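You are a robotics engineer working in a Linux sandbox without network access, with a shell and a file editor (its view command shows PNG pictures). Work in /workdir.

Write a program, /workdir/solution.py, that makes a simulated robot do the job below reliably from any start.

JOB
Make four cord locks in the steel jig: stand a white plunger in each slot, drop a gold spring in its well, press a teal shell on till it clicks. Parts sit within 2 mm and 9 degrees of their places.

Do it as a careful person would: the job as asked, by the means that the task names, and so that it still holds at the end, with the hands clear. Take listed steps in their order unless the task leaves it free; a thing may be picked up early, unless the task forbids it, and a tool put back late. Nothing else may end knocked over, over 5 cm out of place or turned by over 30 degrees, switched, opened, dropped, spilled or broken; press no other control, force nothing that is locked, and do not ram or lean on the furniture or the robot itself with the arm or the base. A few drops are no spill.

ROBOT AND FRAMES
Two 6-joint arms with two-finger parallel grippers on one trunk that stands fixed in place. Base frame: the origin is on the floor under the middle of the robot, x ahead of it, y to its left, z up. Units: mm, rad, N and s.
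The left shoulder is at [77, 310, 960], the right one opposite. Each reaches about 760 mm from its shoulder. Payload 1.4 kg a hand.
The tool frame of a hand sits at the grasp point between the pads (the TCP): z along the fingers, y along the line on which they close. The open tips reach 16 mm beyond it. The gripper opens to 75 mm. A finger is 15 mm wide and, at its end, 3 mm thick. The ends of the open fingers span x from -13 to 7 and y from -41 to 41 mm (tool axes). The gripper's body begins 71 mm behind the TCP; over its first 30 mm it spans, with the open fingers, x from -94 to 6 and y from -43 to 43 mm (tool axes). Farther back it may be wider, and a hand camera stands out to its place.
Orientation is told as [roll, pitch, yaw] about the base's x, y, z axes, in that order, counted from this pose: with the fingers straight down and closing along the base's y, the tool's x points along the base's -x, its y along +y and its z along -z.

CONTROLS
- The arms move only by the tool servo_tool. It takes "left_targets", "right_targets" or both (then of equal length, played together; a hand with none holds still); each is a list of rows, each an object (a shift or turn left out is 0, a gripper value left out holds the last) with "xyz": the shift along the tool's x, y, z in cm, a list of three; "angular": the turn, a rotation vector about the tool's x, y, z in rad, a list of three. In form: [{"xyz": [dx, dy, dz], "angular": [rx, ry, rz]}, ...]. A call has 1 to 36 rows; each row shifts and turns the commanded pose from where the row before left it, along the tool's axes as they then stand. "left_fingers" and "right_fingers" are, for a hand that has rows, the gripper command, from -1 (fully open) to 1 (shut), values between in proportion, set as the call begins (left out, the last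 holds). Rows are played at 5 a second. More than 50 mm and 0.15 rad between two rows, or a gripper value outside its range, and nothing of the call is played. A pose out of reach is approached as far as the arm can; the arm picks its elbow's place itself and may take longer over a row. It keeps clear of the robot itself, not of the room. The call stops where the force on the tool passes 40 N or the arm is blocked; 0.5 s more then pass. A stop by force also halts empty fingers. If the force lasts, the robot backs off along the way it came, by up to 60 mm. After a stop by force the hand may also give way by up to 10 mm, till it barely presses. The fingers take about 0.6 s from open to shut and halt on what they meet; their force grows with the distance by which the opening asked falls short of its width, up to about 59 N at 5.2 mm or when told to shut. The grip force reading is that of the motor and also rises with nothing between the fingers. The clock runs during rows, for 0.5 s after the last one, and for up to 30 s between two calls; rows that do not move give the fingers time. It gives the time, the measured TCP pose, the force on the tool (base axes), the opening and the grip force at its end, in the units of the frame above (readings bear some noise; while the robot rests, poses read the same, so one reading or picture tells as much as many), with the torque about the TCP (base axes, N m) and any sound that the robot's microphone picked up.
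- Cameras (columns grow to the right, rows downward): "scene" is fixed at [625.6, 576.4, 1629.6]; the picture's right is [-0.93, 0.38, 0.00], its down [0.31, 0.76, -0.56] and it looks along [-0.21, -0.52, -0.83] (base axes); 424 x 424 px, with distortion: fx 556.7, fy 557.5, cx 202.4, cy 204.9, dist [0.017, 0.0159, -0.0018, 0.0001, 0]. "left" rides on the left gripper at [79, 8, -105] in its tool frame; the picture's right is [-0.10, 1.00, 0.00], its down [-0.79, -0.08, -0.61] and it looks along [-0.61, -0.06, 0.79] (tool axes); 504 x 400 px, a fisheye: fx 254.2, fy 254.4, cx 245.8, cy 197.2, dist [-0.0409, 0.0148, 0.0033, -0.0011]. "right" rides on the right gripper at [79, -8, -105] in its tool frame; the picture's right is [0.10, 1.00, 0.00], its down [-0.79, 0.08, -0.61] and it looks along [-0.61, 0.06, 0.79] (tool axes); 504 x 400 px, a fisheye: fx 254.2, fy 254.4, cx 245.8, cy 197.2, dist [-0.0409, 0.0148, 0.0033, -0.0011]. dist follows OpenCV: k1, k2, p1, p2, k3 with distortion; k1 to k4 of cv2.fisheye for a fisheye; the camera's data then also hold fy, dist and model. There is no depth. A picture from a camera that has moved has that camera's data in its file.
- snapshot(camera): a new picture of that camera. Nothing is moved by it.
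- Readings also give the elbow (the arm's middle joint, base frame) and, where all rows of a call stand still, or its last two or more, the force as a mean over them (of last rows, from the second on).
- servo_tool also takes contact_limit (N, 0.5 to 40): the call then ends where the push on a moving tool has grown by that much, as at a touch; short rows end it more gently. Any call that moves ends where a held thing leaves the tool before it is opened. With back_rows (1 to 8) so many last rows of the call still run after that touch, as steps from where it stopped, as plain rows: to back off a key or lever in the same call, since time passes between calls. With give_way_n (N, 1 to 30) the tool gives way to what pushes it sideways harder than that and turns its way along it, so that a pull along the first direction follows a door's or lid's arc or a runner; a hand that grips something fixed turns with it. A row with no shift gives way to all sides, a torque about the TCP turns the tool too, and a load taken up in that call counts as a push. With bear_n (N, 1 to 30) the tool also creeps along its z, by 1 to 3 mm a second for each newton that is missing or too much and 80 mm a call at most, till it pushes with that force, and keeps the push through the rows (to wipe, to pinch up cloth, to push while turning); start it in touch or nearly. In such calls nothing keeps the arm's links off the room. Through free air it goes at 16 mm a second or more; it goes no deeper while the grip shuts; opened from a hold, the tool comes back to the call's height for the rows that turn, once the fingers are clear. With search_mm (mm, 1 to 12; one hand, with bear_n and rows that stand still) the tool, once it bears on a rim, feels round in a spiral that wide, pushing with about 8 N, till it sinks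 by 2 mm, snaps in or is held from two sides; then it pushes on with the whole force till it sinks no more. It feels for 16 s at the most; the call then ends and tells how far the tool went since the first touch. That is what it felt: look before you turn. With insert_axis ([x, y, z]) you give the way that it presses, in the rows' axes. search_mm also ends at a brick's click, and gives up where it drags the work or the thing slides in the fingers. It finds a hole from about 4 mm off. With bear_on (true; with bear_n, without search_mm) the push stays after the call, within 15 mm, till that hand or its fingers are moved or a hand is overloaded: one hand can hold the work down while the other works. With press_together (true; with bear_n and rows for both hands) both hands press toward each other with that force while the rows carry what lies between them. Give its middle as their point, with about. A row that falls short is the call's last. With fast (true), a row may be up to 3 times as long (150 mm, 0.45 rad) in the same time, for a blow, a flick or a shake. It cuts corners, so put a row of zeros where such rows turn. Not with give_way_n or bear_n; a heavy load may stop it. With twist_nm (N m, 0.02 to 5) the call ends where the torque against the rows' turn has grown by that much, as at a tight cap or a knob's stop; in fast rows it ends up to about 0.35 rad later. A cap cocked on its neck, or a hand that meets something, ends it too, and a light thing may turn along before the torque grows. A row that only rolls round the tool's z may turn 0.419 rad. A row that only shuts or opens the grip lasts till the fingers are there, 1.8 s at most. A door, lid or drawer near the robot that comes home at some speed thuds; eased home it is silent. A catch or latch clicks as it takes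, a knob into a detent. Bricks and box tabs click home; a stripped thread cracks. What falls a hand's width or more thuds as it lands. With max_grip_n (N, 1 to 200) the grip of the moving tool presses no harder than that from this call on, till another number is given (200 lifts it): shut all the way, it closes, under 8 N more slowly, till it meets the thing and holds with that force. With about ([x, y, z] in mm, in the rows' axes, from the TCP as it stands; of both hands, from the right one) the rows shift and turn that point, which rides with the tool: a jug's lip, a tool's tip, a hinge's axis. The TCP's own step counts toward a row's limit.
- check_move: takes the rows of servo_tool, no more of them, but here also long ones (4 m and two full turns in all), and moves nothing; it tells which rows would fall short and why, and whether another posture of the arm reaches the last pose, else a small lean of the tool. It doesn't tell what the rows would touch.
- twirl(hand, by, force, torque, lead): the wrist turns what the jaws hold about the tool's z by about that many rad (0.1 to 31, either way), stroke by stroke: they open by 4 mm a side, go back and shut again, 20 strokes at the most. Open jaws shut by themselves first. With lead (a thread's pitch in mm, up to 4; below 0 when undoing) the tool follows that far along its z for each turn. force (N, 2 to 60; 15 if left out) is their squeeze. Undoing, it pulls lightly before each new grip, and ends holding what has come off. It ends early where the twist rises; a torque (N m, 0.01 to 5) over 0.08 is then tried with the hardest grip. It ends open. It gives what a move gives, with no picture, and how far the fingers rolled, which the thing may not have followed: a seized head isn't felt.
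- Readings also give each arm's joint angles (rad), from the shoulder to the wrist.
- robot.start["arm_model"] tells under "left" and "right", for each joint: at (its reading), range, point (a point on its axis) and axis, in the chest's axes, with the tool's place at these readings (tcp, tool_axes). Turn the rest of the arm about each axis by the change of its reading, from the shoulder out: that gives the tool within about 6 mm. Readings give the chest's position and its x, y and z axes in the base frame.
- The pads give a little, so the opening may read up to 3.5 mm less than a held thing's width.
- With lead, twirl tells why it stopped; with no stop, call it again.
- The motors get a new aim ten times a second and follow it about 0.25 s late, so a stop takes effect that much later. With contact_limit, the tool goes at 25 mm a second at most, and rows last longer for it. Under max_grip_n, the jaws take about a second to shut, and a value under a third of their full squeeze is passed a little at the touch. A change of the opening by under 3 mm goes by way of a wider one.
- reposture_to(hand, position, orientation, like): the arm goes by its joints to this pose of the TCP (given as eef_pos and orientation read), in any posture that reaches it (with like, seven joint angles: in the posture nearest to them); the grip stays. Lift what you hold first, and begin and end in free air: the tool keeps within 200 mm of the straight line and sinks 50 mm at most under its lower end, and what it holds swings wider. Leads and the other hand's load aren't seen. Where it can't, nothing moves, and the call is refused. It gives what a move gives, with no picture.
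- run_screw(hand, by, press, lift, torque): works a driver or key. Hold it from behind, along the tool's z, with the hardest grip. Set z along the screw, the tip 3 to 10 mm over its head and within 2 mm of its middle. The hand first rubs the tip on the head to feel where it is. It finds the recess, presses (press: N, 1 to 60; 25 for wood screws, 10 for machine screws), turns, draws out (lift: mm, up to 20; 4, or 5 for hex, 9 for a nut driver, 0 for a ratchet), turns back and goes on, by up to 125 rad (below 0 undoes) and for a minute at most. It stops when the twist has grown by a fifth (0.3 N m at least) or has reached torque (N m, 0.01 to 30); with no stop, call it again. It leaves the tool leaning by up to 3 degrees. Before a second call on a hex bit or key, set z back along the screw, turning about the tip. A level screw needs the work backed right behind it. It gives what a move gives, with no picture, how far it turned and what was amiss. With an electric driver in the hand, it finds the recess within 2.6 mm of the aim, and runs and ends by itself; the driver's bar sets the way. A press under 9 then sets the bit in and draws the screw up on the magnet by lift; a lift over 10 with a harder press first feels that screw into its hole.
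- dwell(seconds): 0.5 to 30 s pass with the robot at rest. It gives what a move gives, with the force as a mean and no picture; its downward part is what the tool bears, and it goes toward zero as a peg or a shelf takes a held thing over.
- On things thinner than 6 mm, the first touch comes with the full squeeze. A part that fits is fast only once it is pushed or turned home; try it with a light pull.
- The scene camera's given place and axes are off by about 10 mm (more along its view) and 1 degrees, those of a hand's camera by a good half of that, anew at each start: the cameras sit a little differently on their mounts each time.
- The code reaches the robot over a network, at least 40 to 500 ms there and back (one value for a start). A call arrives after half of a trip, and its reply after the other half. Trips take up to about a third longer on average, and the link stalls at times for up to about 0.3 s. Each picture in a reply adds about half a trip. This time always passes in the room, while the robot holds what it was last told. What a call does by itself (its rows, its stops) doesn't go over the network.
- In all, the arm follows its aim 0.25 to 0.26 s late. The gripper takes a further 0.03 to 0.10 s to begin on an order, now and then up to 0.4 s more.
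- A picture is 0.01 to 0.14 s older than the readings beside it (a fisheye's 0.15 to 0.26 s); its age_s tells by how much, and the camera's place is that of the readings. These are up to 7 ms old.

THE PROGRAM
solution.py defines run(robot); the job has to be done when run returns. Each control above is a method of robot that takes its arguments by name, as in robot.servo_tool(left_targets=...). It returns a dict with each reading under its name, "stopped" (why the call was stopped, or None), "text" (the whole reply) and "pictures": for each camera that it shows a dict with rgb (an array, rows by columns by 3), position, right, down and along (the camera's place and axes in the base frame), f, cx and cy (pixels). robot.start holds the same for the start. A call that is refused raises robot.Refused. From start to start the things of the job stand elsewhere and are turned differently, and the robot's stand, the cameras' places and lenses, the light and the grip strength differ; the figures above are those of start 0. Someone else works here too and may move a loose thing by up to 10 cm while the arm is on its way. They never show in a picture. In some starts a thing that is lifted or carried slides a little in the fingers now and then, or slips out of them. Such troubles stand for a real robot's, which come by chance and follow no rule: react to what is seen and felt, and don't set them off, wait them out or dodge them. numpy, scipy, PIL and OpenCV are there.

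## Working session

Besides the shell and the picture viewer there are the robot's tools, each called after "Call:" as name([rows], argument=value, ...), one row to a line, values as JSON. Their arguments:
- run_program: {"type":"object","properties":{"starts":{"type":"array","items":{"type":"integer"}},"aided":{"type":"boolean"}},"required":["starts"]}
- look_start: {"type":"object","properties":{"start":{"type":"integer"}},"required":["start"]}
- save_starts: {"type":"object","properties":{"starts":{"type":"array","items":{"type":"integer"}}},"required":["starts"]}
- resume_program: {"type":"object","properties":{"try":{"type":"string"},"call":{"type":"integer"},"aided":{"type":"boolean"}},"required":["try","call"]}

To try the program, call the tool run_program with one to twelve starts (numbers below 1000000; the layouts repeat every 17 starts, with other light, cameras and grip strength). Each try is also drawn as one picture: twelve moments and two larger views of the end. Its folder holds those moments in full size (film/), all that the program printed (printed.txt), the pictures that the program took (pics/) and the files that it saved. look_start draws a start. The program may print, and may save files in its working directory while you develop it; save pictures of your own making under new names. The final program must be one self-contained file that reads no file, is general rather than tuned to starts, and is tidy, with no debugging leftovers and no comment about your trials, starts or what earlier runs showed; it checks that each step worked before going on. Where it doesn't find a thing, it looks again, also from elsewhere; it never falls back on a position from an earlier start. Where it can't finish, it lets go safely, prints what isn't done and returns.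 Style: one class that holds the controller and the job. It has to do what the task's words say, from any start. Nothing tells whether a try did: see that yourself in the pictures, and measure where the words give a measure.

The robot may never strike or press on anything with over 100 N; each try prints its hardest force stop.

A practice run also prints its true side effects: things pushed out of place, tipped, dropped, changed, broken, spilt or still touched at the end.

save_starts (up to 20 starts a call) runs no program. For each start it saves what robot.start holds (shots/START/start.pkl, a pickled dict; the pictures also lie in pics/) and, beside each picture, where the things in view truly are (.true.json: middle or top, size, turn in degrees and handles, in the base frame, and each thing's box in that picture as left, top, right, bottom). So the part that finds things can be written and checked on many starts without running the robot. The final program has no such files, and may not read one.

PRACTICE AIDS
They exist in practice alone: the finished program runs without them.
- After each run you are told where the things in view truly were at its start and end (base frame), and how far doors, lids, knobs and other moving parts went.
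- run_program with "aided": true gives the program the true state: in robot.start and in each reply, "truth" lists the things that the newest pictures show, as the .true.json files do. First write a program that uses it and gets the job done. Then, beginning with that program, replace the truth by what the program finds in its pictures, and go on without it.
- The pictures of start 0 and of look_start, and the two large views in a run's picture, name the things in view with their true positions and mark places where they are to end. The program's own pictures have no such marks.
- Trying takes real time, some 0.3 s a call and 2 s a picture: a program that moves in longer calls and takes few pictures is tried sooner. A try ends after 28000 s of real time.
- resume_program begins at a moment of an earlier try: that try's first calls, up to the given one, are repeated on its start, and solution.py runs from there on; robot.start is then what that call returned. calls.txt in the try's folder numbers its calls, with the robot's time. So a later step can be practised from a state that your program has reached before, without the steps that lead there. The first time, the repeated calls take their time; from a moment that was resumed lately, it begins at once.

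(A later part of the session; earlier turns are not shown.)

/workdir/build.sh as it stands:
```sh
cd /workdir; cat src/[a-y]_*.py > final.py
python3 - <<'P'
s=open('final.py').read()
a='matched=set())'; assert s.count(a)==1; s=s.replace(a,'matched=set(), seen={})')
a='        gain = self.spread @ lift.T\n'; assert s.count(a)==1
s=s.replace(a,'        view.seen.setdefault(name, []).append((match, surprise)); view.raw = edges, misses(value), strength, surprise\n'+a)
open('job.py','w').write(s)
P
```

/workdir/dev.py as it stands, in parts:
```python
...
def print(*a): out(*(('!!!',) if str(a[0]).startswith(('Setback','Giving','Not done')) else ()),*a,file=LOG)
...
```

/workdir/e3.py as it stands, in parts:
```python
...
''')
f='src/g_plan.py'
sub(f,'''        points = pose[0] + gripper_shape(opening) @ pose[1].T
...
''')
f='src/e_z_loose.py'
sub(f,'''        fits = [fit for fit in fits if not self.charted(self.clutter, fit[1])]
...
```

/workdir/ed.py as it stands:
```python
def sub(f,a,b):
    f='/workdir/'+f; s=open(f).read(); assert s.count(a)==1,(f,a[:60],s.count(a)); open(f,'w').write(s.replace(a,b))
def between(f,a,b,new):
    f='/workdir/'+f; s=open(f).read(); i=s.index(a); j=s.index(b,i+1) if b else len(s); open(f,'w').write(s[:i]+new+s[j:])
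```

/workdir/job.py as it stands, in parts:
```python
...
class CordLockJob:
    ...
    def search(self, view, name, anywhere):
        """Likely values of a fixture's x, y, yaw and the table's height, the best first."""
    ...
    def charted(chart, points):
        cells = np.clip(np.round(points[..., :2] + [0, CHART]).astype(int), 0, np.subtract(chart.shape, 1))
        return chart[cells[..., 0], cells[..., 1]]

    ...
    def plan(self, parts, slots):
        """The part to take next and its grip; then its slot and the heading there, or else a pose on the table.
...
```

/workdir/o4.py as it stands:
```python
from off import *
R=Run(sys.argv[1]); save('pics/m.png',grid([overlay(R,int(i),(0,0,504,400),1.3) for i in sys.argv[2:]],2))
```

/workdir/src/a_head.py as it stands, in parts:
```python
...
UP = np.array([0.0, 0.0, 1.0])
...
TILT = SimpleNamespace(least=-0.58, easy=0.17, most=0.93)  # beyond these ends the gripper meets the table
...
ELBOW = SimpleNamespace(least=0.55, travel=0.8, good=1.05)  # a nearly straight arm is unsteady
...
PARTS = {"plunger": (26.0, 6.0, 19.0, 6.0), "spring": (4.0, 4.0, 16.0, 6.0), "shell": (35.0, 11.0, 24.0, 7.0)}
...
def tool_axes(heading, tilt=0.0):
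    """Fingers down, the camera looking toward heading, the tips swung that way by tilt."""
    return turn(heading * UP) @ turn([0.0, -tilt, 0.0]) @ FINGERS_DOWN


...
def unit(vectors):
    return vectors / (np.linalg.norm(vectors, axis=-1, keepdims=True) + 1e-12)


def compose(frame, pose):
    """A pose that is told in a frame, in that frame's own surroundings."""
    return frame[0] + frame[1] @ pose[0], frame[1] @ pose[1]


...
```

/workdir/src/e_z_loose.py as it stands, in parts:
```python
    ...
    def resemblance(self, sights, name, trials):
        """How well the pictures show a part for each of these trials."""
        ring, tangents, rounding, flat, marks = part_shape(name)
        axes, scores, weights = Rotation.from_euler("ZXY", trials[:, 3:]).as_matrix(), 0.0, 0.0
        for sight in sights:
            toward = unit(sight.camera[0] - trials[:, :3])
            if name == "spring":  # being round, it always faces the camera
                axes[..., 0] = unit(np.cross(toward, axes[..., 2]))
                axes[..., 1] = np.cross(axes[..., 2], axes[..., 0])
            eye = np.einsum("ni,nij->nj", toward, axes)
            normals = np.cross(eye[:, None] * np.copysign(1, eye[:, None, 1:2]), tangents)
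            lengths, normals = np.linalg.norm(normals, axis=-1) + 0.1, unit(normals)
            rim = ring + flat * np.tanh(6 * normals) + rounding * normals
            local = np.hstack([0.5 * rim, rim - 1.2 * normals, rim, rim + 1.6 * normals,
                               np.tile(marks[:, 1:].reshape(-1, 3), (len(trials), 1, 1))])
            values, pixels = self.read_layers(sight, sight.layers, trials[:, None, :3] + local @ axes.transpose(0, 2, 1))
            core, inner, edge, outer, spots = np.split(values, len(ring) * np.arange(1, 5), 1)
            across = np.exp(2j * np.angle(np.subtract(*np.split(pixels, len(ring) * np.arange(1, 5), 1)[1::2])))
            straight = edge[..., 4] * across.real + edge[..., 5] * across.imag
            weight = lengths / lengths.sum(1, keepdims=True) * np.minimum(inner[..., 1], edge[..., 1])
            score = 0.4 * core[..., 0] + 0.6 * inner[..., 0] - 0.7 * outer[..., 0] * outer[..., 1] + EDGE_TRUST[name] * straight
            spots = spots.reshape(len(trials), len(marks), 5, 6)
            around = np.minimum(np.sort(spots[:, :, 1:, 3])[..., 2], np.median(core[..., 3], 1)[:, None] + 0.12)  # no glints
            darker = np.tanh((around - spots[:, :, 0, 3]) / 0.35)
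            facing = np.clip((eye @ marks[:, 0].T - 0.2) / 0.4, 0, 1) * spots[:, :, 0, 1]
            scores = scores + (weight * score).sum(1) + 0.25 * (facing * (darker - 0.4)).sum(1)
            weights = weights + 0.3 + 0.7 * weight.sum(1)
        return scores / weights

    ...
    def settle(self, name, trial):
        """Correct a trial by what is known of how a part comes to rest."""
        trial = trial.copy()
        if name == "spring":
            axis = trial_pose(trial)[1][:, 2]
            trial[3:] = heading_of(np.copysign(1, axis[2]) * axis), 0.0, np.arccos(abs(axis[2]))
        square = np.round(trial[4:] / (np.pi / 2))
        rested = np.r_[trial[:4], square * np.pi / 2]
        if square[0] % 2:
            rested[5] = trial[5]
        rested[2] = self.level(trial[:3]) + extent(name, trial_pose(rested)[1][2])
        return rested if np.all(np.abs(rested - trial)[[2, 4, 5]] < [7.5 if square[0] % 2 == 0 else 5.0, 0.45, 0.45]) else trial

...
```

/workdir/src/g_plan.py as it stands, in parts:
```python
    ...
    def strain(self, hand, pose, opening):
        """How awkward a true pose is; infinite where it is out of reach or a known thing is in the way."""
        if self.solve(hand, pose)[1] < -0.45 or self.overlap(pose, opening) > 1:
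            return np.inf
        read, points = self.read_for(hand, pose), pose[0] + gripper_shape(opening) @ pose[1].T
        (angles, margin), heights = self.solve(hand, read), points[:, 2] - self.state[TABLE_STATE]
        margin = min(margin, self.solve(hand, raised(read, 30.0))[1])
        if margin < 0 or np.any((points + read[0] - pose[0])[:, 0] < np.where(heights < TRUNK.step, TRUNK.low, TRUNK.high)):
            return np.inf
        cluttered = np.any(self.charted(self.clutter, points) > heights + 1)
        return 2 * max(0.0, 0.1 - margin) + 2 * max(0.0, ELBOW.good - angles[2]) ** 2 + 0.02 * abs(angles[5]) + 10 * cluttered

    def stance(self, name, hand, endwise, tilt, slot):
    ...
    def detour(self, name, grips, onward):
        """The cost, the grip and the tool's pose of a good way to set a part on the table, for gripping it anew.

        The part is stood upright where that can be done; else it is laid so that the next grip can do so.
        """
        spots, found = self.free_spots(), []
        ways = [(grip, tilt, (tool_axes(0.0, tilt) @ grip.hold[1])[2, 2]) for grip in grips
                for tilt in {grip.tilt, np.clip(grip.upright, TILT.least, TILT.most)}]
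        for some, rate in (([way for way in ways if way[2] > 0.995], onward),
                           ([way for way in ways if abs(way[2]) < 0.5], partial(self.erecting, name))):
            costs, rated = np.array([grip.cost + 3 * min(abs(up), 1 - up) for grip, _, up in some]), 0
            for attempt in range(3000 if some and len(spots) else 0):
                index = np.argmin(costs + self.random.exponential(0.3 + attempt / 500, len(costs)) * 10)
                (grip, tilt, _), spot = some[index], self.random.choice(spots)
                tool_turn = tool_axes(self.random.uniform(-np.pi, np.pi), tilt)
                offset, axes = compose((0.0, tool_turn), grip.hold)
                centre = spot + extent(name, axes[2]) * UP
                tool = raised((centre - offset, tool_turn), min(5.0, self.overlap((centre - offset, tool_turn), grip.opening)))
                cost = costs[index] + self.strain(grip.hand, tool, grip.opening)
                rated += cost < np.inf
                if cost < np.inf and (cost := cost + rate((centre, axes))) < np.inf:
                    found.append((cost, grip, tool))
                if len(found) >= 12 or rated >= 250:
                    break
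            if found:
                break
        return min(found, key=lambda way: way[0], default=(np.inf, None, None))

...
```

```bash
cd /workdir && grep -n 'MOVED' -B14 -A3 runs/022_start89/dev.txt | cut -c1-170 | head -30; python3 o4.py 022_start89 1077 1085 1093 1101
```

```text
1277-    1173 l t 1571.8 [474.1, -56.3, 775.7] F [-3.2, 4.2, 0.6] op 45.8 0.0  
1278-    1174 l t 1572.5 [471.5, -53.1, 770.9] F [0.9, -2.3, -0.4] op 45.8 0.0  
1279-  look 1175 l None she:0.99/1.6 plu:0.97/1.2 0.1s 
1280-    1176 l t 1573.5 [472.9, -54.8, 770.6] F [2.7, -3.4, -1.2] op 45.8 0.1  
1281-    1177 l t 1574.2 [473.0, -53.8, 768.0] F [2.0, -1.8, 1.2] op 45.8 0.1  
1282-    1178 l t 1575.0 [472.5, -53.6, 767.2] F [-0.2, 0.5, 0.3] op 37.2 0.1  
1283-    1179 l t 1576.4 [473.4, -54.6, 768.2] F [0.1, -0.7, 0.7] op 33.8 57.4  
1284-  look 1180 l None she:0.96/1.6 0.1s 
1285-    1181 l t 1578.1 [472.6, -53.8, 778.8] F [0.3, -0.1, -0.6] op 33.8 57.6  
1286-  look 1182 l None she:0.99/1.4 plu:0.96/0.9 0.1s 
1287-    1183 l t 1579.4 [473.1, -54.5, 805.2] F [2.7, -2.7, -1.4] op 33.8 58.4  
1288-    1184 l t 1580.8 [455.2, -37.2, 866.6] F [3.0, -3.6, 0.2] op 33.8 58.2  
1289-    1185 l t 1587.2 [440.0, 123.5, 865.8] F [0.1, -0.5, 0.1] op 33.8 58.3  
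1290-  look 1186 l None plu:0.99/2.0 jig!:0.00/2.3,0.00/2.3 spr!:0.00/1.0,0.00/1.0 0.2s 
1291:!!! MOVED lid [512.0, 99.0, 799.0] 99.0 [522.0, 106.0, 799.0] 93.0
1292:!!! MOVED lidded box for finished locks [512.0, 99.0, 770.0] 99.0 [522.0, 106.0, 770.0] 93.0
1293-    1187 l t 1589.5 [438.4, 127.9, 787.6] F [0.1, 0.8, 0.6] op 33.8 57.9  
1294-    1188 l t 1591.1 [437.5, 121.3, 762.0] F [-0.2, 1.5, 1.0] op 33.6 58.2  
1295-    1189 l t 1591.8 [437.2, 121.3, 759.1] F [-0.4, 1.7, 0.7] op 33.6 58.5  
```

View /workdir/pics/m.png

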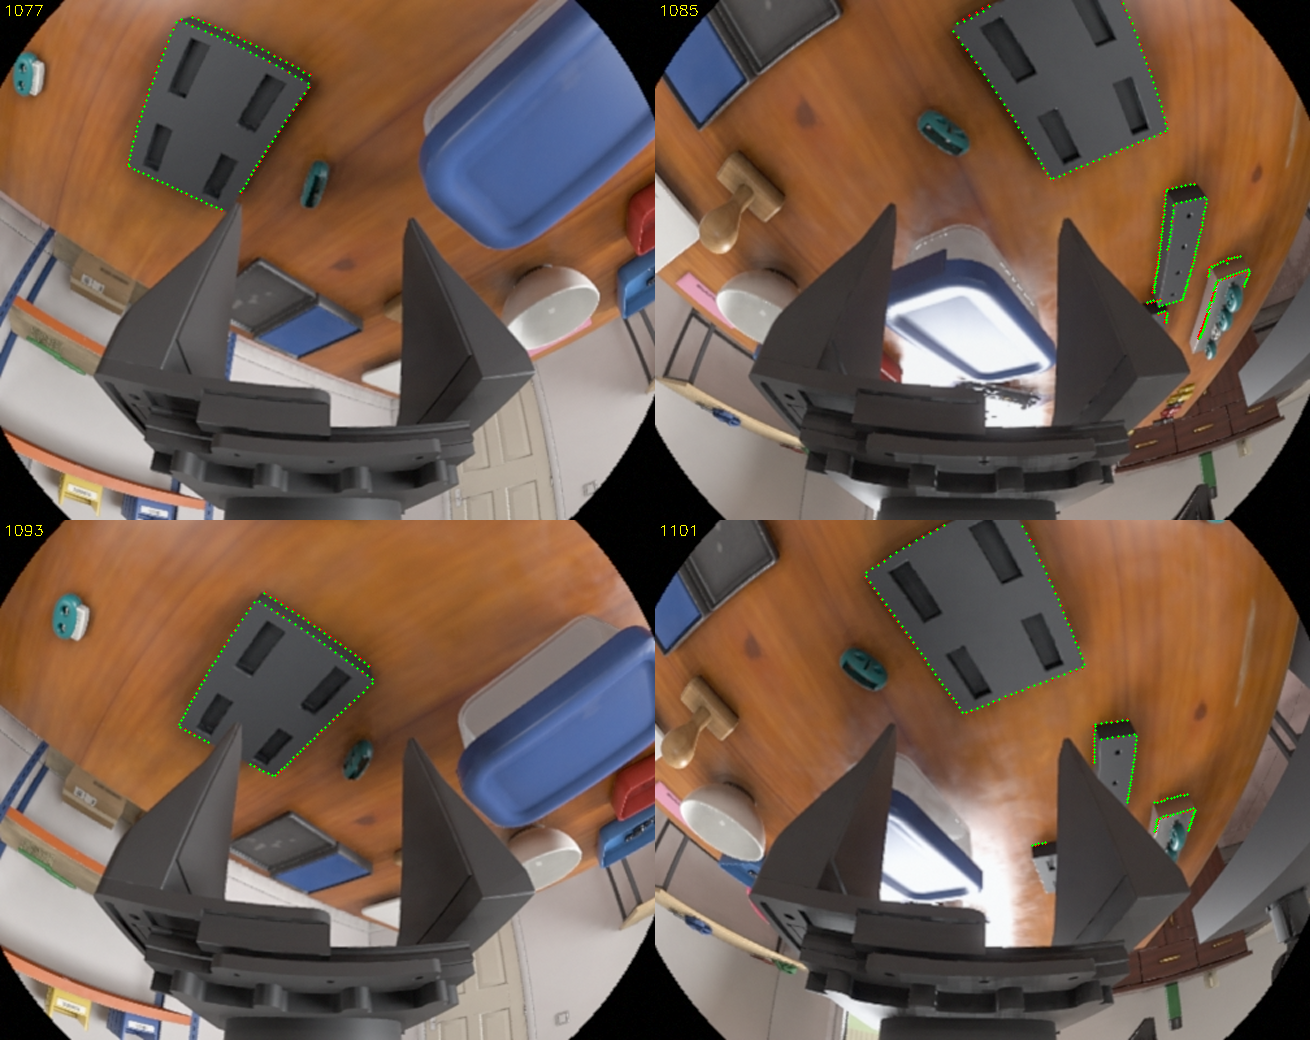

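```bash
cd /workdir && python3 - <<'E'
from ed import *
sub('src/e_z_loose.py',"scores = scores + (weight * score).sum(1) + 0.25 * (facing * (darker - 0.4)).sum(1)","scores = scores + (weight * (score + 0.25 * (facing * (darker - 0.4)).sum(1, keepdims=True))).sum(1)")
E
sh build.sh; cat t25.py; ls t2[4-9].py t3*.py; head -30 t31.py; grep -n '^    11[01][0-9] ' runs/022_start89/dev.txt | cut -c1-120
```

```text
from reach import *
def prep(s):
    J,T=layout(s%17); off=np.r_[np.random.default_rng(s).uniform(-12,12,2),0]*(s>16); J.state[44:56]+=np.tile(off,4); J.clutter=np.zeros((CHART,2*CHART),np.float32)
    for n,t in T.items():
        if n.startswith('finished') or n.startswith('lidded') or n.startswith('ink'):
            x,y=np.int32(t['centre'][:2]); r=25 if n[0]=='f' else 55; J.clutter[x-r:x+r,y+CHART-r:y+CHART+r]=40 if n[0]!='l' else 70
    return J
def landed(J,name,g,pose):
    c,A=compose(pose,g.hold); e=Rotation.from_matrix(A).as_euler('ZXY'); return SimpleNamespace(name=name,pocket=None,trial=J.settle(name,np.r_[c,e]))
def chain(J,name,slots,stray=None):
    o=''
    for k in range(6):
        parts=([stray] if stray else [])+[SimpleNamespace(name=name,pocket=p) for p in J.stock[name]]
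        try: part,g,sl,goal=J.plan(parts,slots)
        except Setback as e: return o+'X',None
        o+=f"{g.hand[0]}{'E' if g.endwise else ''}{np.degrees(g.tilt):.0f}"+('n' if g.opening-g.span<10 else '')
        if part.pocket is not None: J.stock[name].remove(part.pocket)
        if sl is not None:
            c=g.cost+J.stance(name,g.hand,g.endwise,g.tilt,sl)[0]
            return o+(f'({c:.1f})' if c>0.8 else ''),sl
        stray=landed(J,name,g,goal); o+='>'
    return o+'LOOP',None
if __name__=='__main__':
  import warnings; warnings.simplefilter('ignore')
  for s in map(int,sys.argv[1:]):
    J=prep(s); o=''; t0=time.time(); J.chart_relief(); n=len(J.free_spots())
    for k,name in enumerate(PARTS):
        slots=[0,1,2,3]; o+=' |'
        while slots:
            a,sl=chain(J,name,slots); o+=' '+a
            if sl is None: break
            slots.remove(sl); J.stages[sl]+=1
    print(s%17,n,o,round(time.time()-t0),flush=True)
t24.py
t25.py
t26.py
t27.py
t28.py
t29.py
t3.py
t30.py
t31.py
from t25 import *
import warnings; warnings.simplefilter('ignore')
rng=np.random.default_rng(int(sys.argv[1])); SL=CordLockJob.standing
def exact_level(J,P):
    z=np.full(len(P),740.0)
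    for (c,A),k in J.solids():
        k=k.copy()
        if k[1,2]>0.5: k[:,:2]-=np.sign(k[:,:2]-k[:,:2].mean(0))*1.5
        L=(P-c)@A; ins=np.all((L[:,:2]>k[0,:2])&(L[:,:2]<k[1,:2]),1); z=np.where(ins,np.maximum(z,c[2]+k[1,2]),z)
    return z
for it in range(int(sys.argv[2])):
    s=rng.choice([0,1,2,3,4,5,6,7,8,9,11,12,13,14,15,16]); J=prep(s); k=rng.integers(3); name=list(PARTS)[k]; n=rng.integers(4); J.stages=[k]*4
    for q in list(PARTS)[:k]: J.stock[q]=[]
    order=list(rng.permutation(4)); pk=list(rng.permutation(4))
    for q in order[:n]: J.stages[q]+=1
    J.stock[name]=[int(p) for p in pk[n+1:]]; slots=[int(q) for q in order[n:]]; a,b=J.seat(name,pk[n]),J.seat('jig',order[n]); f=np.clip(rng.uniform(-1,2.2),0,1); L,W,H,_=PARTS[name]
    while True:
        an=rng.uniform(0,6.3); c=a+f*(b-a)+rng.uniform(0,55)*np.array([np.cos(an),np.sin(an),0]); yaw=rng.uniform(0,6.3); mode=rng.choice(['flat','flat','flat','flat','stand','down'])
        t=np.r_[c,yaw,{'flat':np.pi/2}.get(mode,0),np.pi*(mode=='down')]; A=trial_pose(t)[1]
        z=exact_level(J,c+(np.mgrid[-.5:.6:.125,-.5:.6:.25,-.5:.6:.125].reshape(3,-1).T*[L,W,H]*0.9)@A.T); z0=exact_level(J,c[None])[0]
        if z.max()<=z0 and z0<761 and not J.charted(J.clutter,c): break
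    t[2]=z0+extent(name,A[2]); t=J.settle(name,t); t0=time.time()
    o,sl=chain(J,name,slots,SimpleNamespace(name=name,pocket=None,trial=t))
    fx=J.nearest_fixture(c); print('OK  ' if sl is not None else 'FAIL',s,name,mode,fx,relative(trial_pose(t),J.fixture_pose(fx))[0].round(),round(np.degrees(yaw-J.yaw(fx))%360),c[:2].round(),o,round(time.time()-t0),flush=True)
1189:    1100 r t 1430.4 [400.0, -33.0, 845.7] F [-2.4, -0.9, 0.3] op 69.6 0.0  
1191:    1102 r t 1431.6 [399.1, -33.5, 867.5] F [1.6, 1.1, -0.2] op 69.6 0.0  
1192:    1103 r t 1432.4 [399.7, -34.8, 870.4] F [0.6, 0.9, -0.8] op 69.6 0.1  
1193:    1104 r t 1435.8 [414.3, -32.2, 845.5] F [-0.4, -0.7, 0.4] op 69.6 0.0  
1198:    1106 r t 1440.2 [414.1, -32.7, 867.1] F [-1.4, -0.9, -0.9] op 69.6 0.0  
1199:    1107 r t 1440.9 [414.5, -34.4, 871.9] F [-2.1, -1.7, -1.1] op 69.6 0.1  
1200:    1108 r t 1446.0 [272.9, -461.2, 982.5] F [2.5, -0.3, 0.4] op 69.6 0.0  
1201:    1109 l t 1451.7 [417.1, -10.2, 869.2] F [-2.4, 0.3, -0.2] op 46.2 0.1  
1204:    1111 l t 1454.0 [419.6, -15.8, 797.3] F [-4.9, 2.3, -0.8] op 46.2 0.0  
1208:    1113 l t 1456.2 [418.8, -16.1, 796.7] F [0.9, 0.3, -0.4] op 54.8 0.0  
1209:    1114 l t 1457.9 [420.0, -16.6, 816.9] F [2.7, -0.8, -0.5] op 54.8 0.0  
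1210:    1115 l t 1459.2 [419.7, -16.4, 841.4] F [0.6, 0.6, -1.6] op 54.8 0.1  
1211:    1116 l t 1460.4 [420.3, -16.0, 867.8] F [-0.7, 0.9, -0.5] op 54.8 0.0  
1212:    1117 l t 1465.7 [263.7, 465.1, 977.1] F [0.2, -1.0, -0.2] op 54.8 0.1  
1213:    1118 r t 1470.3 [400.0, -6.4, 846.5] F [-1.9, -2.1, 0.9] op 69.6 0.0  
```

```bash
cd /workdir && python3 - <<'E'
from ed import *
sub('src/g_plan.py','''        ways = [(grip, tilt, (tool_axes(0.0, tilt) @ grip.hold[1])[2, 2]) for grip in grips
                for tilt in {grip.tilt, np.clip(grip.upright, TILT.least, TILT.most)}]
        for some, rate in (([way for way in ways if way[2] > 0.995], onward),
                           ([way for way in ways if abs(way[2]) < 0.5], partial(self.erecting, name))):
            costs, rated = np.array([grip.cost + 3 * min(abs(up), 1 - up) for grip, _, up in some]), 0
''','''        ways = [(grip, tilt, (tool_axes(0.0, tilt) @ grip.hold[1])[2]) for grip in grips
                for tilt in {grip.tilt, np.clip(grip.upright, TILT.least, TILT.most)}]
        stood = [way for way in ways if way[2][2] > 0.995]
        laid = [way for way in ways if np.linalg.norm(way[2][[0, 1] if name == "spring" else [1]]) > 0.85]
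        for some, rate in ((stood, onward), (laid, partial(self.erecting, name))):
            costs, rated = np.array([grip.cost + 3 * min(abs(up[2]), 1 - up[2]) for grip, _, up in some]), 0
''')
sub('src/g_plan.py','''        cluttered = np.any(self.charted(self.clutter, points) > heights + 1)
        return 2 * max(0.0, 0.1 - margin) + 2 * max(0.0, ELBOW.good - angles[2]) ** 2 + 0.02 * abs(angles[5]) + 10 * cluttered
''','''        intrusion = (self.charted(self.clutter, points) - heights - 1).max()
        cost = 2 * max(0.0, 0.1 - margin) + 2 * max(0.0, ELBOW.good - angles[2]) ** 2 + 0.02 * abs(angles[5])
        return cost + (10 + intrusion / 4 if intrusion > 0 else 0.0)
''')
E
sh build.sh; (OMP_NUM_THREADS=1 timeout 500 python3 t31.py 1 200 > o_a.txt &  OMP_NUM_THREADS=1 timeout 500 python3 t31.py 2 200 > o_b.txt; wait); cat o_a.txt o_b.txt | awk '{n[$3" "$4]++; if($1=="FAIL")f[$3" "$4]++} END{for(k in n)print k,n[k],f[k]}' | sort; grep -h FAIL o_a.txt o_b.txt
```

```text
plunger down 12 6
plunger flat 31 1
plunger stand 10 
shell down 10 6
shell flat 25 1
shell stand 10 
spring down 5 
spring flat 25 
spring stand 13 1
FAIL 15 plunger down jig [-37. -37. -11.] 98 [358. 304.] X 0
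FAIL 1 shell down shell [26. 24. 12.] 186 [ 492. -177.] X 1
FAIL 12 plunger down jig [ 18. -22.   9.] 69 [393.  72.] X 1
FAIL 4 shell down jig [-93. -17.  12.] 242 [227. 348.] X 1
FAIL 7 shell flat jig [-112.  -14.  -15.] 258 [351. 152.] X 1
FAIL 0 shell down shell [82. 14. -6.] 6 [ 515. -196.] X 2
FAIL 4 plunger down jig [-58.  -3.   9.] 316 [243. 313.] X 1
FAIL 15 shell down shell [12. 68. -6.] 215 [560.  53.] X 0
FAIL 5 spring stand jig [79. -6.  8.] 296 [500. -31.] X 1
FAIL 13 shell down jig [ 45. -42.  -9.] 222 [199. 251.] X 1
FAIL 7 plunger down plunger [ 64. -24.  -9.] 247 [340. 156.] X 0
FAIL 5 plunger flat jig [-54. -37. -18.] 131 [449.  95.] X 1
FAIL 5 plunger down jig [-90.   6.   9.] 290 [486. 137.] X 2
FAIL 1 shell down jig [52. 42. -9.] 55 [457. -12.] X 1
FAIL 1 plunger down jig [-50. -15.   9.] 297 [400.  90.] X 0Traceback (most recent call last):
  File "/workdir/t31.py", line 23, in <module>
    o,sl=chain(J,name,slots,SimpleNamespace(name=name,pocket=None,trial=t))
         ~~~~~^^^^^^^^^^^^^^^^^^^^^^^^^^^^^^^^^^^^^^^^^^^^^^^^^^^^^^^^^^^^^
  File "/workdir/t25.py", line 14, in chain
    try: part,g,sl,goal=J.plan(parts,slots)
                        ~~~~~~^^^^^^^^^^^^^
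  File "/workdir/job.py", line 1168, in plan
    grips = [self.grips(name, self.pose_of(part), LEEWAYS if part.pocket is None else LEEWAYS[:1])
             ~~~~~~~~~~^^^^^^^^^^^^^^^^^^^^^^^^^^^^^^^^^^^^^^^^^^^^^^^^^^^^^^^^^^^^^^^^^^^^^^^^^^^
  File "/workdir/job.py", line 1105, in grips
    if lift > 0.5 and edge[:, 2].min() > -1.2 or np.abs(edge @ ahead).min() > 0.6 * extent(name, ahead @ axes) + 0.3:
                                                 ~~~~~~~~~~~~~~~~~~~~~~~~^^
    return umr_minimum(a, axis, None, out, keepdims, initial, where)
ValueError: zero-size array to reduction operation minimum which has no identity
```

```bash
cd /workdir && python3 - <<'E'
from ed import *
sub('src/e_z_loose.py',"np.arccos(abs(axis[2]))","np.arctan2(np.hypot(*axis[:2]), abs(axis[2]))")
sub('src/g_plan.py','''        stood = [way for way in ways if way[2][2] > 0.995]
        laid = [way for way in ways if np.linalg.norm(way[2][[0, 1] if name == "spring" else [1]]) > 0.85]
        for some, rate in ((stood, onward), (laid, partial(self.erecting, name))):
            costs, rated = np.array([grip.cost + 3 * min(abs(up[2]), 1 - up[2]) for grip, _, up in some]), 0
''','''        stood, others = ([way for way in ways if (way[2][2] > 0.995) == upright] for upright in (True, False))
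        laid = [way for way in others if (np.hypot(*way[2][:2]) if name == "spring" else abs(way[2][1])) > 0.6]
        for some, rate in ((stood, onward), (laid, partial(self.erecting, name)), (others, lambda pose: 20.0)):
            costs, rated = np.array([grip.cost + 3 * min(abs(up[2]), 1 - up[2]) for grip, _, up in some]), 0
''')
sub('src/g_plan.py','''        The part is stood upright where that can be done; else it is laid so that the next grip can do so.
''','''        The part is stood upright where that can be done; else it is laid flat so that the next grip can do so,
        or at least brought into the open.
''')
sub('t25.py',"    c,A=compose(pose,g.hold); e=","""    c,A=compose(pose,g.hold)
    if name!='spring' and A[2,2]<0.99 and abs(A[2,1])>0.45:
        y=np.sign(A[2,1])*UP; x=unit(A[:,0]*[1,1,0]); A=np.c_[x,y,np.cross(x,y)]; c=np.r_[c[:2],740+PARTS[name][1]/2]
    e=""")
E
sh build.sh; (OMP_NUM_THREADS=1 timeout 500 python3 t31.py 1 200 > o_a.txt &  OMP_NUM_THREADS=1 timeout 500 python3 t31.py 2 200 > o_b.txt; wait); cat o_a.txt o_b.txt | awk '{n[$3" "$4]++; if($1=="FAIL")f[$3" "$4]++} END{for(k in n)print k,n[k],f[k]}' | sort; grep -h 'FAIL\|down' o_a.txt o_b.txt | grep -v 'OK.*spring'
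```

```text
plunger down 13 1
plunger flat 52 4
plunger stand 15 
shell down 15 2
shell flat 37 3
shell stand 15 
spring down 13 
spring flat 33 
spring stand 20 2
FAIL 15 plunger down jig [-37. -37. -11.] 98 [358. 304.] l44>l10>l10>l10>l10>l-33>LOOP 7
OK   4 shell down jig [89. 19. 12.] 187 [270. 167.] lE15>lE-33>l10 10
OK   1 shell down shell [26. 24. 12.] 186 [ 492. -177.] rE0>lE-33>l10 7
OK   2 shell down jig [-67.  42.  -9.] 220 [457.  57.] lE15n>lE-33>r15 6
OK   12 plunger down jig [ 18. -22.   9.] 69 [393.  72.] l-9>r25>l10>l10>r-33>l10 9
OK   4 shell down jig [-93. -17.  12.] 242 [227. 348.] l-9>lE25>lE-33>l10 9
FAIL 7 shell flat jig [-112.  -14.  -15.] 258 [351. 152.] X 1
OK   0 shell down shell [82. 14. -6.] 6 [ 515. -196.] rE30>rE-33>rE30 6
OK   8 plunger down plunger [31. 10.  9.] 358 [431. 101.] rE48>rE-33>r10 8
OK   9 shell down shell [-85.  -7.  -6.] 279 [370. -92.] lE35>lE-33>l10 6
OK   4 plunger down jig [-58.  -3.   9.] 316 [243. 313.] lE10>lE-33>l10 7
OK   15 shell down shell [12. 68. -6.] 215 [560.  53.] l48>l-33>l10 3
OK   9 plunger down plunger [-33.  -0.   9.] 197 [264. 232.] lE-9>lE-33>l10 6
FAIL 5 spring stand jig [79. -6.  8.] 296 [500. -31.] X 1
OK   13 shell down jig [ 45. -42.  -9.] 222 [199. 251.] r39>lE35>lE-33>r20 8
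OK   7 plunger down plunger [ 64. -24.  -9.] 247 [340. 156.] l15n>l10>l-33>r10 7
FAIL 5 plunger flat jig [-54. -37. -18.] 131 [449.  95.] X 1
OK   2 plunger down plunger [-22.  20.   9.] 261 [397. 185.] lE20>lE-33>r10 7
OK   5 plunger down jig [-90.   6.   9.] 290 [486. 137.] lE44>lE-33>l15 7
OK   1 shell down jig [52. 42. -9.] 55 [457. -12.] r0>r15>r0>r-33>l10 9
OK   1 plunger down jig [-50. -15.   9.] 297 [400.  90.] l44>l-33n>l10 5
OK   3 plunger down plunger [-17. -23.   9.] 198 [279. 274.] lE-20>lE-33>l10 6
FAIL 13 shell down jig [-57. -21.  12.] 325 [239. 347.] X 0
FAIL 11 plunger flat jig [-114.   16.  -18.] 319 [531.  54.] X 0
OK   13 shell down jig [-69. -45.  -9.] 141 [218. 363.] lE0n>rE-33>l10 7
OK   6 shell down shell [ 36. -32.  12.] 168 [ 542. -252.] rE10>lE-33>r39 5
FAIL 5 spring stand spring [-19.  18. -10.] 197 [433.  85.] X 1
FAIL 7 shell flat jig [-44.  15.   5.] 55 [380.  84.] X 1
FAIL 14 shell down jig [-53. -12.  12.] 171 [ 563. -141.] r15>r10>r44>r25>r20>r20>LOOP 3
FAIL 4 plunger flat jig [ 14. -47. -18.] 241 [201. 239.] X 1
OK   5 shell down shell [-30. -24.  12.] 165 [ 498. -145.] rE10n>lE-33>l10 6
FAIL 4 shell flat jig [-18. -47. -15.] 39 [200. 271.] X 1
OK   2 plunger down plunger [15. 33.  9.] 40 [413. 149.] rE39>rE-33>r10 9
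FAIL 14 plunger flat jig [77. -0.  3.] 248 [ 693. -132.] X 0
OK   15 plunger down plunger [  0. -30.   9.] 136 [414. 326.] lE25>lE-33>l10 5
```

```bash
cd /workdir && python3 - <<'E'
from ed import *
sub('src/g_plan.py','''        stood, others = ([way for way in ways if (way[2][2] > 0.995) == upright] for upright in (True, False))
        laid = [way for way in others if (np.hypot(*way[2][:2]) if name == "spring" else abs(way[2][1])) > 0.6]
        for some, rate in ((stood, onward), (laid, partial(self.erecting, name)), (others, lambda pose: 20.0)):
''','''        stood = [way for way in ways if way[2][2] > 0.995]
        laid = [way for way in ways if (np.hypot(*way[2][:2]) if name == "spring" else abs(way[2][1])) > 0.6]
        moved = [way for way in ways if way[2][2] <= 0.995 and way[1] == way[0].tilt]
        for some, rate in ((stood, onward), (laid, partial(self.erecting, name)), (moved, lambda pose: 20.0)):
''')
E
sh build.sh; cat drops.py | head -30; grep -l 'slipped' runs/*/dev.txt; grep -h 'slipped' runs/0[01]*/dev.txt runs/02*/dev.txt | sort | uniq -c
```

```text
from off import *
def samples(pat='012_*',kind=None):
    out=[]
    for d in sorted(glob.glob('runs/'+pat)):
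        R=Run(d[5:]); notes=U(open(d+'/notes.pkl','rb')).load(); known=[]
        for n in notes:
            if n[0]!='drop': continue
            _,tag,name,point,ids,T=n; R.restore(ids[-1]); J=R.J
            T={tuple(t['centre']):(np.array(t['centre']),t['yaw'],t['tilt']) for i in ids for t in R.L[i][2].get('truth',[]) if t['name'].endswith(name)}.values()
            fixed=[J.seat(name,p) for p in J.stock[name]]+[J.seat('jig',s) for s in range(4) if J.stages[s]>list(PARTS).index(name)]
            T=[t for t in T if all(np.linalg.norm((t[0]-f)[:2])>4 for f in fixed) and all(np.linalg.norm(t[0]-k)>3 for k in known)]
            t=min(T,key=lambda t:np.linalg.norm((t[0]-point)[:2])) if T else None
            if t: known.append(t[0])
            if kind in (None,name): out.append(SimpleNamespace(R=R,run=d[-2:],tag=tag,name=name,point=point,ids=ids,truth=t))
    return out
if __name__=='__main__':
    ims=[]
    for s in samples(kind=sys.argv[1]):
        print(s.run,s.tag,s.point.round(),s.ids,s.truth and (s.truth[0],s.truth[1],s.truth[2]))
        if not s.truth: continue
        half=int(sys.argv[2])
        for i in s.ids[:4:2]:
            v=s.R.view(i); u=np.clip(np.round(s.R.J.project(v,v.cam,s.truth[0])).astype(int),half,[504-half,400-half]); ims.append(crop(v,(u[0]-half,u[1]-half,u[0]+half,u[1]+half),110/half,0.9)[0])
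    save('pics/m.png',grid(ims,8))
runs/010_start20/dev.txt
runs/010_start24/dev.txt
runs/010_start26/dev.txt
runs/012_start35/dev.txt
runs/016_start18/dev.txt
runs/017_start17/dev.txt
runs/017_start49/dev.txt
runs/019_start53/dev.txt
      1 !!! SETBACK plunger jig the plunger slipped out of the left hand
      1 !!! SLIP the plunger slipped out of the left hand [354.86  13.34 806.92]
      1 !!! SLIP the plunger slipped out of the left hand [369.41 104.29 804.75]
      1 !!! SLIP the shell slipped out of the right hand [ 369.07 -210.46  866.07]
      3 !!! Setback: a part slipped out of the left hand.
      1 !!! Setback: a part slipped out of the right hand.
```

```bash
cd /workdir && cat > s33.py <<'E'
import glob,re,numpy as np
n=0
for f in sorted(glob.glob('runs/01[4-9]*/dev.txt')+glob.glob('runs/02*/dev.txt')):
    E=[];plan=None
    def flush(end):
        global n
        if plan and E and plan.split()[2]!='None':
            n+=1; A=np.array([e for e in E if e[5]>{'plunger':3,'spring':16,'shell':21}[plan.split()[1]]] or E[:1])
            if np.abs(A[:,1:4]).max()>2.6 or A[:,4].max()>6: print(f[5:16],' '.join(plan.split()[1:6]),'looks',len(E),end); print(A[:5].round(1))
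    for l in open(f):
        if l.startswith('PLAN'): flush(''); plan=l; E=[]
        if 'Setback' in l: flush(l.strip()); plan=None
        m=re.search(r'look (\d+) (.) jig .*foot \[(.*?)\] ERR \w+ \[(.*?)\] true \[.*?\] (\S+) (\d+)',l)
        if m: E.append([int(m[1]),*map(float,m[4].split()),int(m[6]),float(m[3].split()[2])])
    flush('')
print(n)
E
python3 s33.py | tr -s ' ' | head -120
```

```text
017_start31 plunger 1 right end=False tilt=0.68 looks 5 !!! Setback: no plunger is seen at slot 2.
[[316. 1.4 -0.8 -1.9 1. 80. ]
 [318. 1.1 -1.3 -3. 1. 20.9]
 [334. 0.8 -0.9 -2.4 1. 3.5]]
019_start57 spring 3 right end=False tilt=0.61 looks 6 !!! Setback: the jig fixture is not where it was.
[[ 3.47e+02 1.30e+00 -2.00e-01 -1.40e+00 0.00e+00 8.50e+01]
 [ 3.49e+02 2.00e-01 7.00e-01 -1.30e+00 0.00e+00 3.61e+01]
 [ 3.66e+02 -7.00e-01 3.00e-01 -3.60e+00 0.00e+00 1.68e+01]
 [ 3.67e+02 -7.00e-01 3.00e-01 -3.50e+00 0.00e+00 1.69e+01]]
019_start61 plunger 1 right end=False tilt=0.26 looks 6 
[[160. -1.3 -0.4 -3. 1. 79. ]
 [162. -0.2 0.6 -3.4 1. 22.5]]
019_start66 shell 1 left end=False tilt=0.26 looks 7 
[[ 3.84e+02 -1.70e+00 -1.20e+00 -3.10e+00 1.00e+00 7.53e+01]
 [ 3.86e+02 -2.00e+00 -3.00e-01 -3.10e+00 2.00e+00 4.03e+01]
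 [ 3.95e+02 -1.90e+00 -1.00e+00 -2.90e+00 1.00e+00 2.15e+01]
 [ 3.98e+02 -1.50e+00 -9.00e-01 -2.70e+00 1.00e+00 2.17e+01]
 [ 4.03e+02 -2.10e+00 -8.00e-01 -3.00e+00 2.00e+00 2.14e+01]]
021_start74 shell 0 right end=True tilt=0.26 looks 25 !!! Setback: a shell does not go in at slot 1.
[[ 1.147e+03 -4.300e+00 -1.000e-01 4.000e-01 3.700e+01 7.980e+01]
 [ 1.149e+03 -4.500e+00 -7.000e-01 -4.000e-01 3.600e+01 4.300e+01]
 [ 1.154e+03 -4.400e+00 -6.000e-01 -1.000e-01 3.700e+01 2.230e+01]
 [ 1.163e+03 -4.200e+00 -6.000e-01 5.000e-01 3.700e+01 3.190e+01]
 [ 1.169e+03 -4.000e+00 -2.000e-01 -0.000e+00 3.600e+01 2.440e+01]]
021_start74 shell 2 right end=True tilt=0.44 looks 25 !!! Setback: a shell does not go in at slot 1.
[[ 1.750e+03 1.600e+00 2.000e-01 2.000e-01 2.900e+01 7.960e+01]
 [ 1.752e+03 1.800e+00 1.000e-01 1.000e-01 2.900e+01 4.050e+01]
 [ 1.757e+03 8.000e-01 4.000e-01 2.000e-01 2.900e+01 2.260e+01]
 [ 1.781e+03 2.000e+00 0.000e+00 -5.000e-01 3.000e+01 3.090e+01]
 [ 1.788e+03 2.200e+00 2.000e-01 2.000e-01 3.000e+01 2.360e+01]]
021_start80 plunger 3 left end=False tilt=0.17 looks 4 
[[80. 0.7 1.3 -3.5 1. 79.4]
 [82. 0.3 0.9 -3.8 1. 20.1]
 [86. 0.4 0.4 -3.5 0. 5.4]]
021_start81 spring 0 left end=False tilt=0.17 looks 4 
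[[ 1.95e+02 1.10e+00 1.40e+00 -2.70e+00 0.00e+00 8.27e+01]
 [ 1.97e+02 1.50e+00 2.00e-01 -2.60e+00 0.00e+00 3.28e+01]
 [ 2.02e+02 1.40e+00 -1.00e-01 -2.90e+00 1.00e+00 1.85e+01]]
021_start81 spring 3 left end=False tilt=0.17 looks 4 
[[ 3.16e+02 1.10e+00 9.00e-01 -4.70e+00 1.00e+00 8.37e+01]
 [ 3.18e+02 1.30e+00 7.00e-01 -4.90e+00 1.00e+00 3.25e+01]
 [ 3.22e+02 1.10e+00 3.00e-01 -4.00e+00 1.00e+00 1.94e+01]]
022_start10 spring 0 left end=False tilt=0.17 looks 4 
[[ 4.17e+02 -2.00e-01 -6.00e-01 -1.30e+00 7.00e+00 8.41e+01]
 [ 4.19e+02 2.00e-01 -3.00e-01 -5.00e-01 6.00e+00 3.59e+01]
 [ 4.23e+02 4.00e-01 -1.00e+00 -7.00e-01 7.00e+00 1.87e+01]]
022_start85 shell 3 right end=True tilt=0.68 looks 7 
[[ 1.245e+03 2.000e-01 0.000e+00 -1.700e+00 7.000e+00 7.970e+01]
 [ 1.247e+03 -4.000e-01 -5.000e-01 -1.500e+00 7.000e+00 3.590e+01]
 [ 1.252e+03 -1.000e-01 -5.000e-01 -1.200e+00 7.000e+00 2.220e+01]
 [ 1.276e+03 -4.000e-01 -6.000e-01 -2.100e+00 6.000e+00 2.530e+01]
 [ 1.282e+03 0.000e+00 -1.000e+00 -1.100e+00 7.000e+00 2.330e+01]]
022_start86 spring 2 right end=False tilt=0.17 looks 6 
[[ 3.92e+02 -5.21e+01 5.53e+01 -8.00e-01 1.00e+00 8.46e+01]
 [ 3.94e+02 -5.28e+01 5.61e+01 -7.00e-01 1.00e+00 8.47e+01]
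 [ 3.96e+02 -3.00e-01 -6.00e-01 -4.00e-01 0.00e+00 8.20e+01]
 [ 3.98e+02 -5.00e-01 -3.00e-01 -5.00e-01 0.00e+00 3.59e+01]
 [ 4.02e+02 -8.00e-01 -1.00e-01 -4.00e-01 0.00e+00 1.90e+01]]
022_start87 plunger 2 left end=False tilt=0.26 looks 4 
[[39. -0.1 1.1 -0. 2. 83.9]
 [41. 0.4 0.6 -0.2 2. 22.7]
 [44. 1.2 1.9 2.8 2. 6.7]]
022_start87 spring 3 left end=False tilt=0.17 looks 6 
[[ 2.43e+02 -9.41e+01 2.15e+01 -2.10e+00 1.00e+00 8.63e+01]
 [ 2.45e+02 -9.41e+01 2.15e+01 -2.00e+00 1.00e+00 8.64e+01]
 [ 2.47e+02 -2.00e-01 9.00e-01 -2.00e+00 0.00e+00 8.14e+01]
 [ 2.49e+02 -9.00e-01 9.00e-01 -1.40e+00 0.00e+00 3.50e+01]
 [ 2.54e+02 -7.00e-01 8.00e-01 -1.70e+00 0.00e+00 1.87e+01]]
022_start90 shell 3 right end=False tilt=0.61 looks 2 !!! Setback: dropped.
[[ 5.31e+02 -1.10e+00 1.00e-01 -2.80e+00 1.00e+00 7.96e+01]
 [ 5.33e+02 -6.00e-01 -3.00e-01 -2.70e+00 1.00e+00 3.27e+01]]
022_start91 spring 3 right end=False tilt=0.68 looks 4 
[[ 3.90e+02 3.40e+00 -2.00e-01 -3.60e+00 5.00e+00 8.58e+01]
 [ 3.92e+02 2.50e+00 3.00e-01 -3.40e+00 4.00e+00 3.60e+01]
 [ 3.97e+02 2.10e+00 -1.00e-01 -2.70e+00 4.00e+00 1.77e+01]]
376
```

```bash
cd /workdir && grep -n 'out of the left' -B16 -A12 runs/022_start90/dev.txt | cut -c1-170
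```

```text
520-  look 451 l jig jig:0.93/1.1 spr:0.97/0.9 she!:0.45/2.1,0.45/2.1 0.2s foot [-68.36   0.74  17.98] ERR spring [ 0.21 -0.25 -0.42] true [484.0, 116.0, 787.0] -165.0 1
521-    452 l t 713.5 [484.3, 117.4, 800.4] F [0.6, 1.2, 1.4] op 2.3 57.1  
522-    453 l t 714.5 [483.2, 117.8, 797.6] F [-4.2, 0.9, 0.4] op 2.3 57.5  
523-    454 l t 715.4 [482.9, 118.5, 795.9] F [-0.3, -0.2, 0.9] op 2.3 57.5  
524-    455 l t 716.4 [482.3, 118.0, 794.1] F [2.1, -1.1, 0.6] op 2.3 56.6  
525-    456 l t 717.3 [481.9, 118.9, 793.4] F [0.2, -0.1, 0.1] op 2.3 56.5  
526-  look 457 l jig jig:0.94/1.1 spr:0.98/0.6 she!:0.12/0.2,0.12/0.2 0.2s foot [-70.2   -1.49   8.65] ERR spring [ 1.   -0.38 -0.75] true [481.0, 118.0, 778.0] -164.0 0
527-    458 l t 719.5 [482.8, 119.0, 792.9] F [-2.9, 1.8, 0.1] op 11.4 0.0  
528-    459 l t 721.5 [482.5, 118.5, 812.9] F [0.3, 0.3, -1.7] op 11.4 0.0  
529-  look 460 l jig jig:0.95/0.9 spr:0.98/0.5 she!:0.54/1.1,0.54/1.1 0.1s [('lunger', [484.0, 116.0, 765.0], -81.0, 0), ('spring', [484.0, 116.0, 771.0], -170.0, 0)]
530-SEEN spring 460 0.84 [] [483.1 115.7 772.9] ang [-84.  -1.  -6.] tilt 6 TRUE [([484.0, 116.0, 771.0], -170.0, 0), ([481.0, 118.0, 778.0], -164.0, 0)]
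531-PLAN shell 1 left end=False tilt=0.61 up=0.61 op=22.0 low=False cost=0.47 slot 1 0.0 0.7s
532-    461 l t 724.4 [482.4, 119.3, 836.2] F [-1.7, 0.5, -0.9] op 11.4 0.0  
533-    462 l t 725.8 [482.8, 119.1, 865.4] F [0.5, -0.8, -0.9] op 11.4 0.0  
534-    463 l t 728.6 [509.1, -77.6, 868.1] F [0.6, -0.5, 0.5] op 22.5 0.1  
535-  look 464 l shell she:0.33/1.3,0.36/1.5,0.36/1.4,0.33/1.6,0.64/6.9,0.99/0.7 0.4s 
536:!!! Setback: a pose is out of the left arm's reach.
537-PLAN shell 2 right end=True tilt=0.61 up=0.61 op=46.0 low=False cost=10.75 slot 0 1.5707963267948966 2.8s
538-    465 l t 737.0 [256.2, 460.9, 979.0] F [-0.6, -0.2, 0.0] op 22.5 0.2  
539-    466 r t 740.8 [525.2, -199.9, 871.5] F [-1.8, -0.6, 0.5] op 46.1 0.0  
540-  look 467 r shell she:0.99/1.9 jig:0.80/0.9 spr:0.95/0.2 0.1s 
541-    468 r t 743.2 [525.8, -197.4, 801.6] F [0.6, 0.1, 1.1] op 46.1 0.0  
542-  look 469 r shell she:0.99/2.1 jig!:0.78/0.7,0.78/0.4 spr:0.94/1.0 0.1s 
543-    470 r t 745.1 [527.0, -194.1, 788.1] F [-0.6, 0.2, 1.5] op 46.1 0.1  
544-    471 r t 746.0 [527.1, -194.9, 784.9] F [-0.1, -0.4, 1.4] op 46.1 0.0  
545-    472 r t 747.0 [527.1, -195.5, 782.4] F [-3.1, 0.7, 0.5] op 46.1 0.1  
546-  look 473 r shell she:0.88/1.3 jig:0.79/0.6,0.81/0.4 spr:0.93/1.2 0.2s 
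547-    474 r t 748.4 [527.2, -195.1, 780.1] F [-0.7, 0.5, 0.8] op 46.1 0.1  
548-    475 r t 749.4 [527.0, -195.2, 777.8] F [0.4, 1.0, 0.5] op 46.1 0.1  
```

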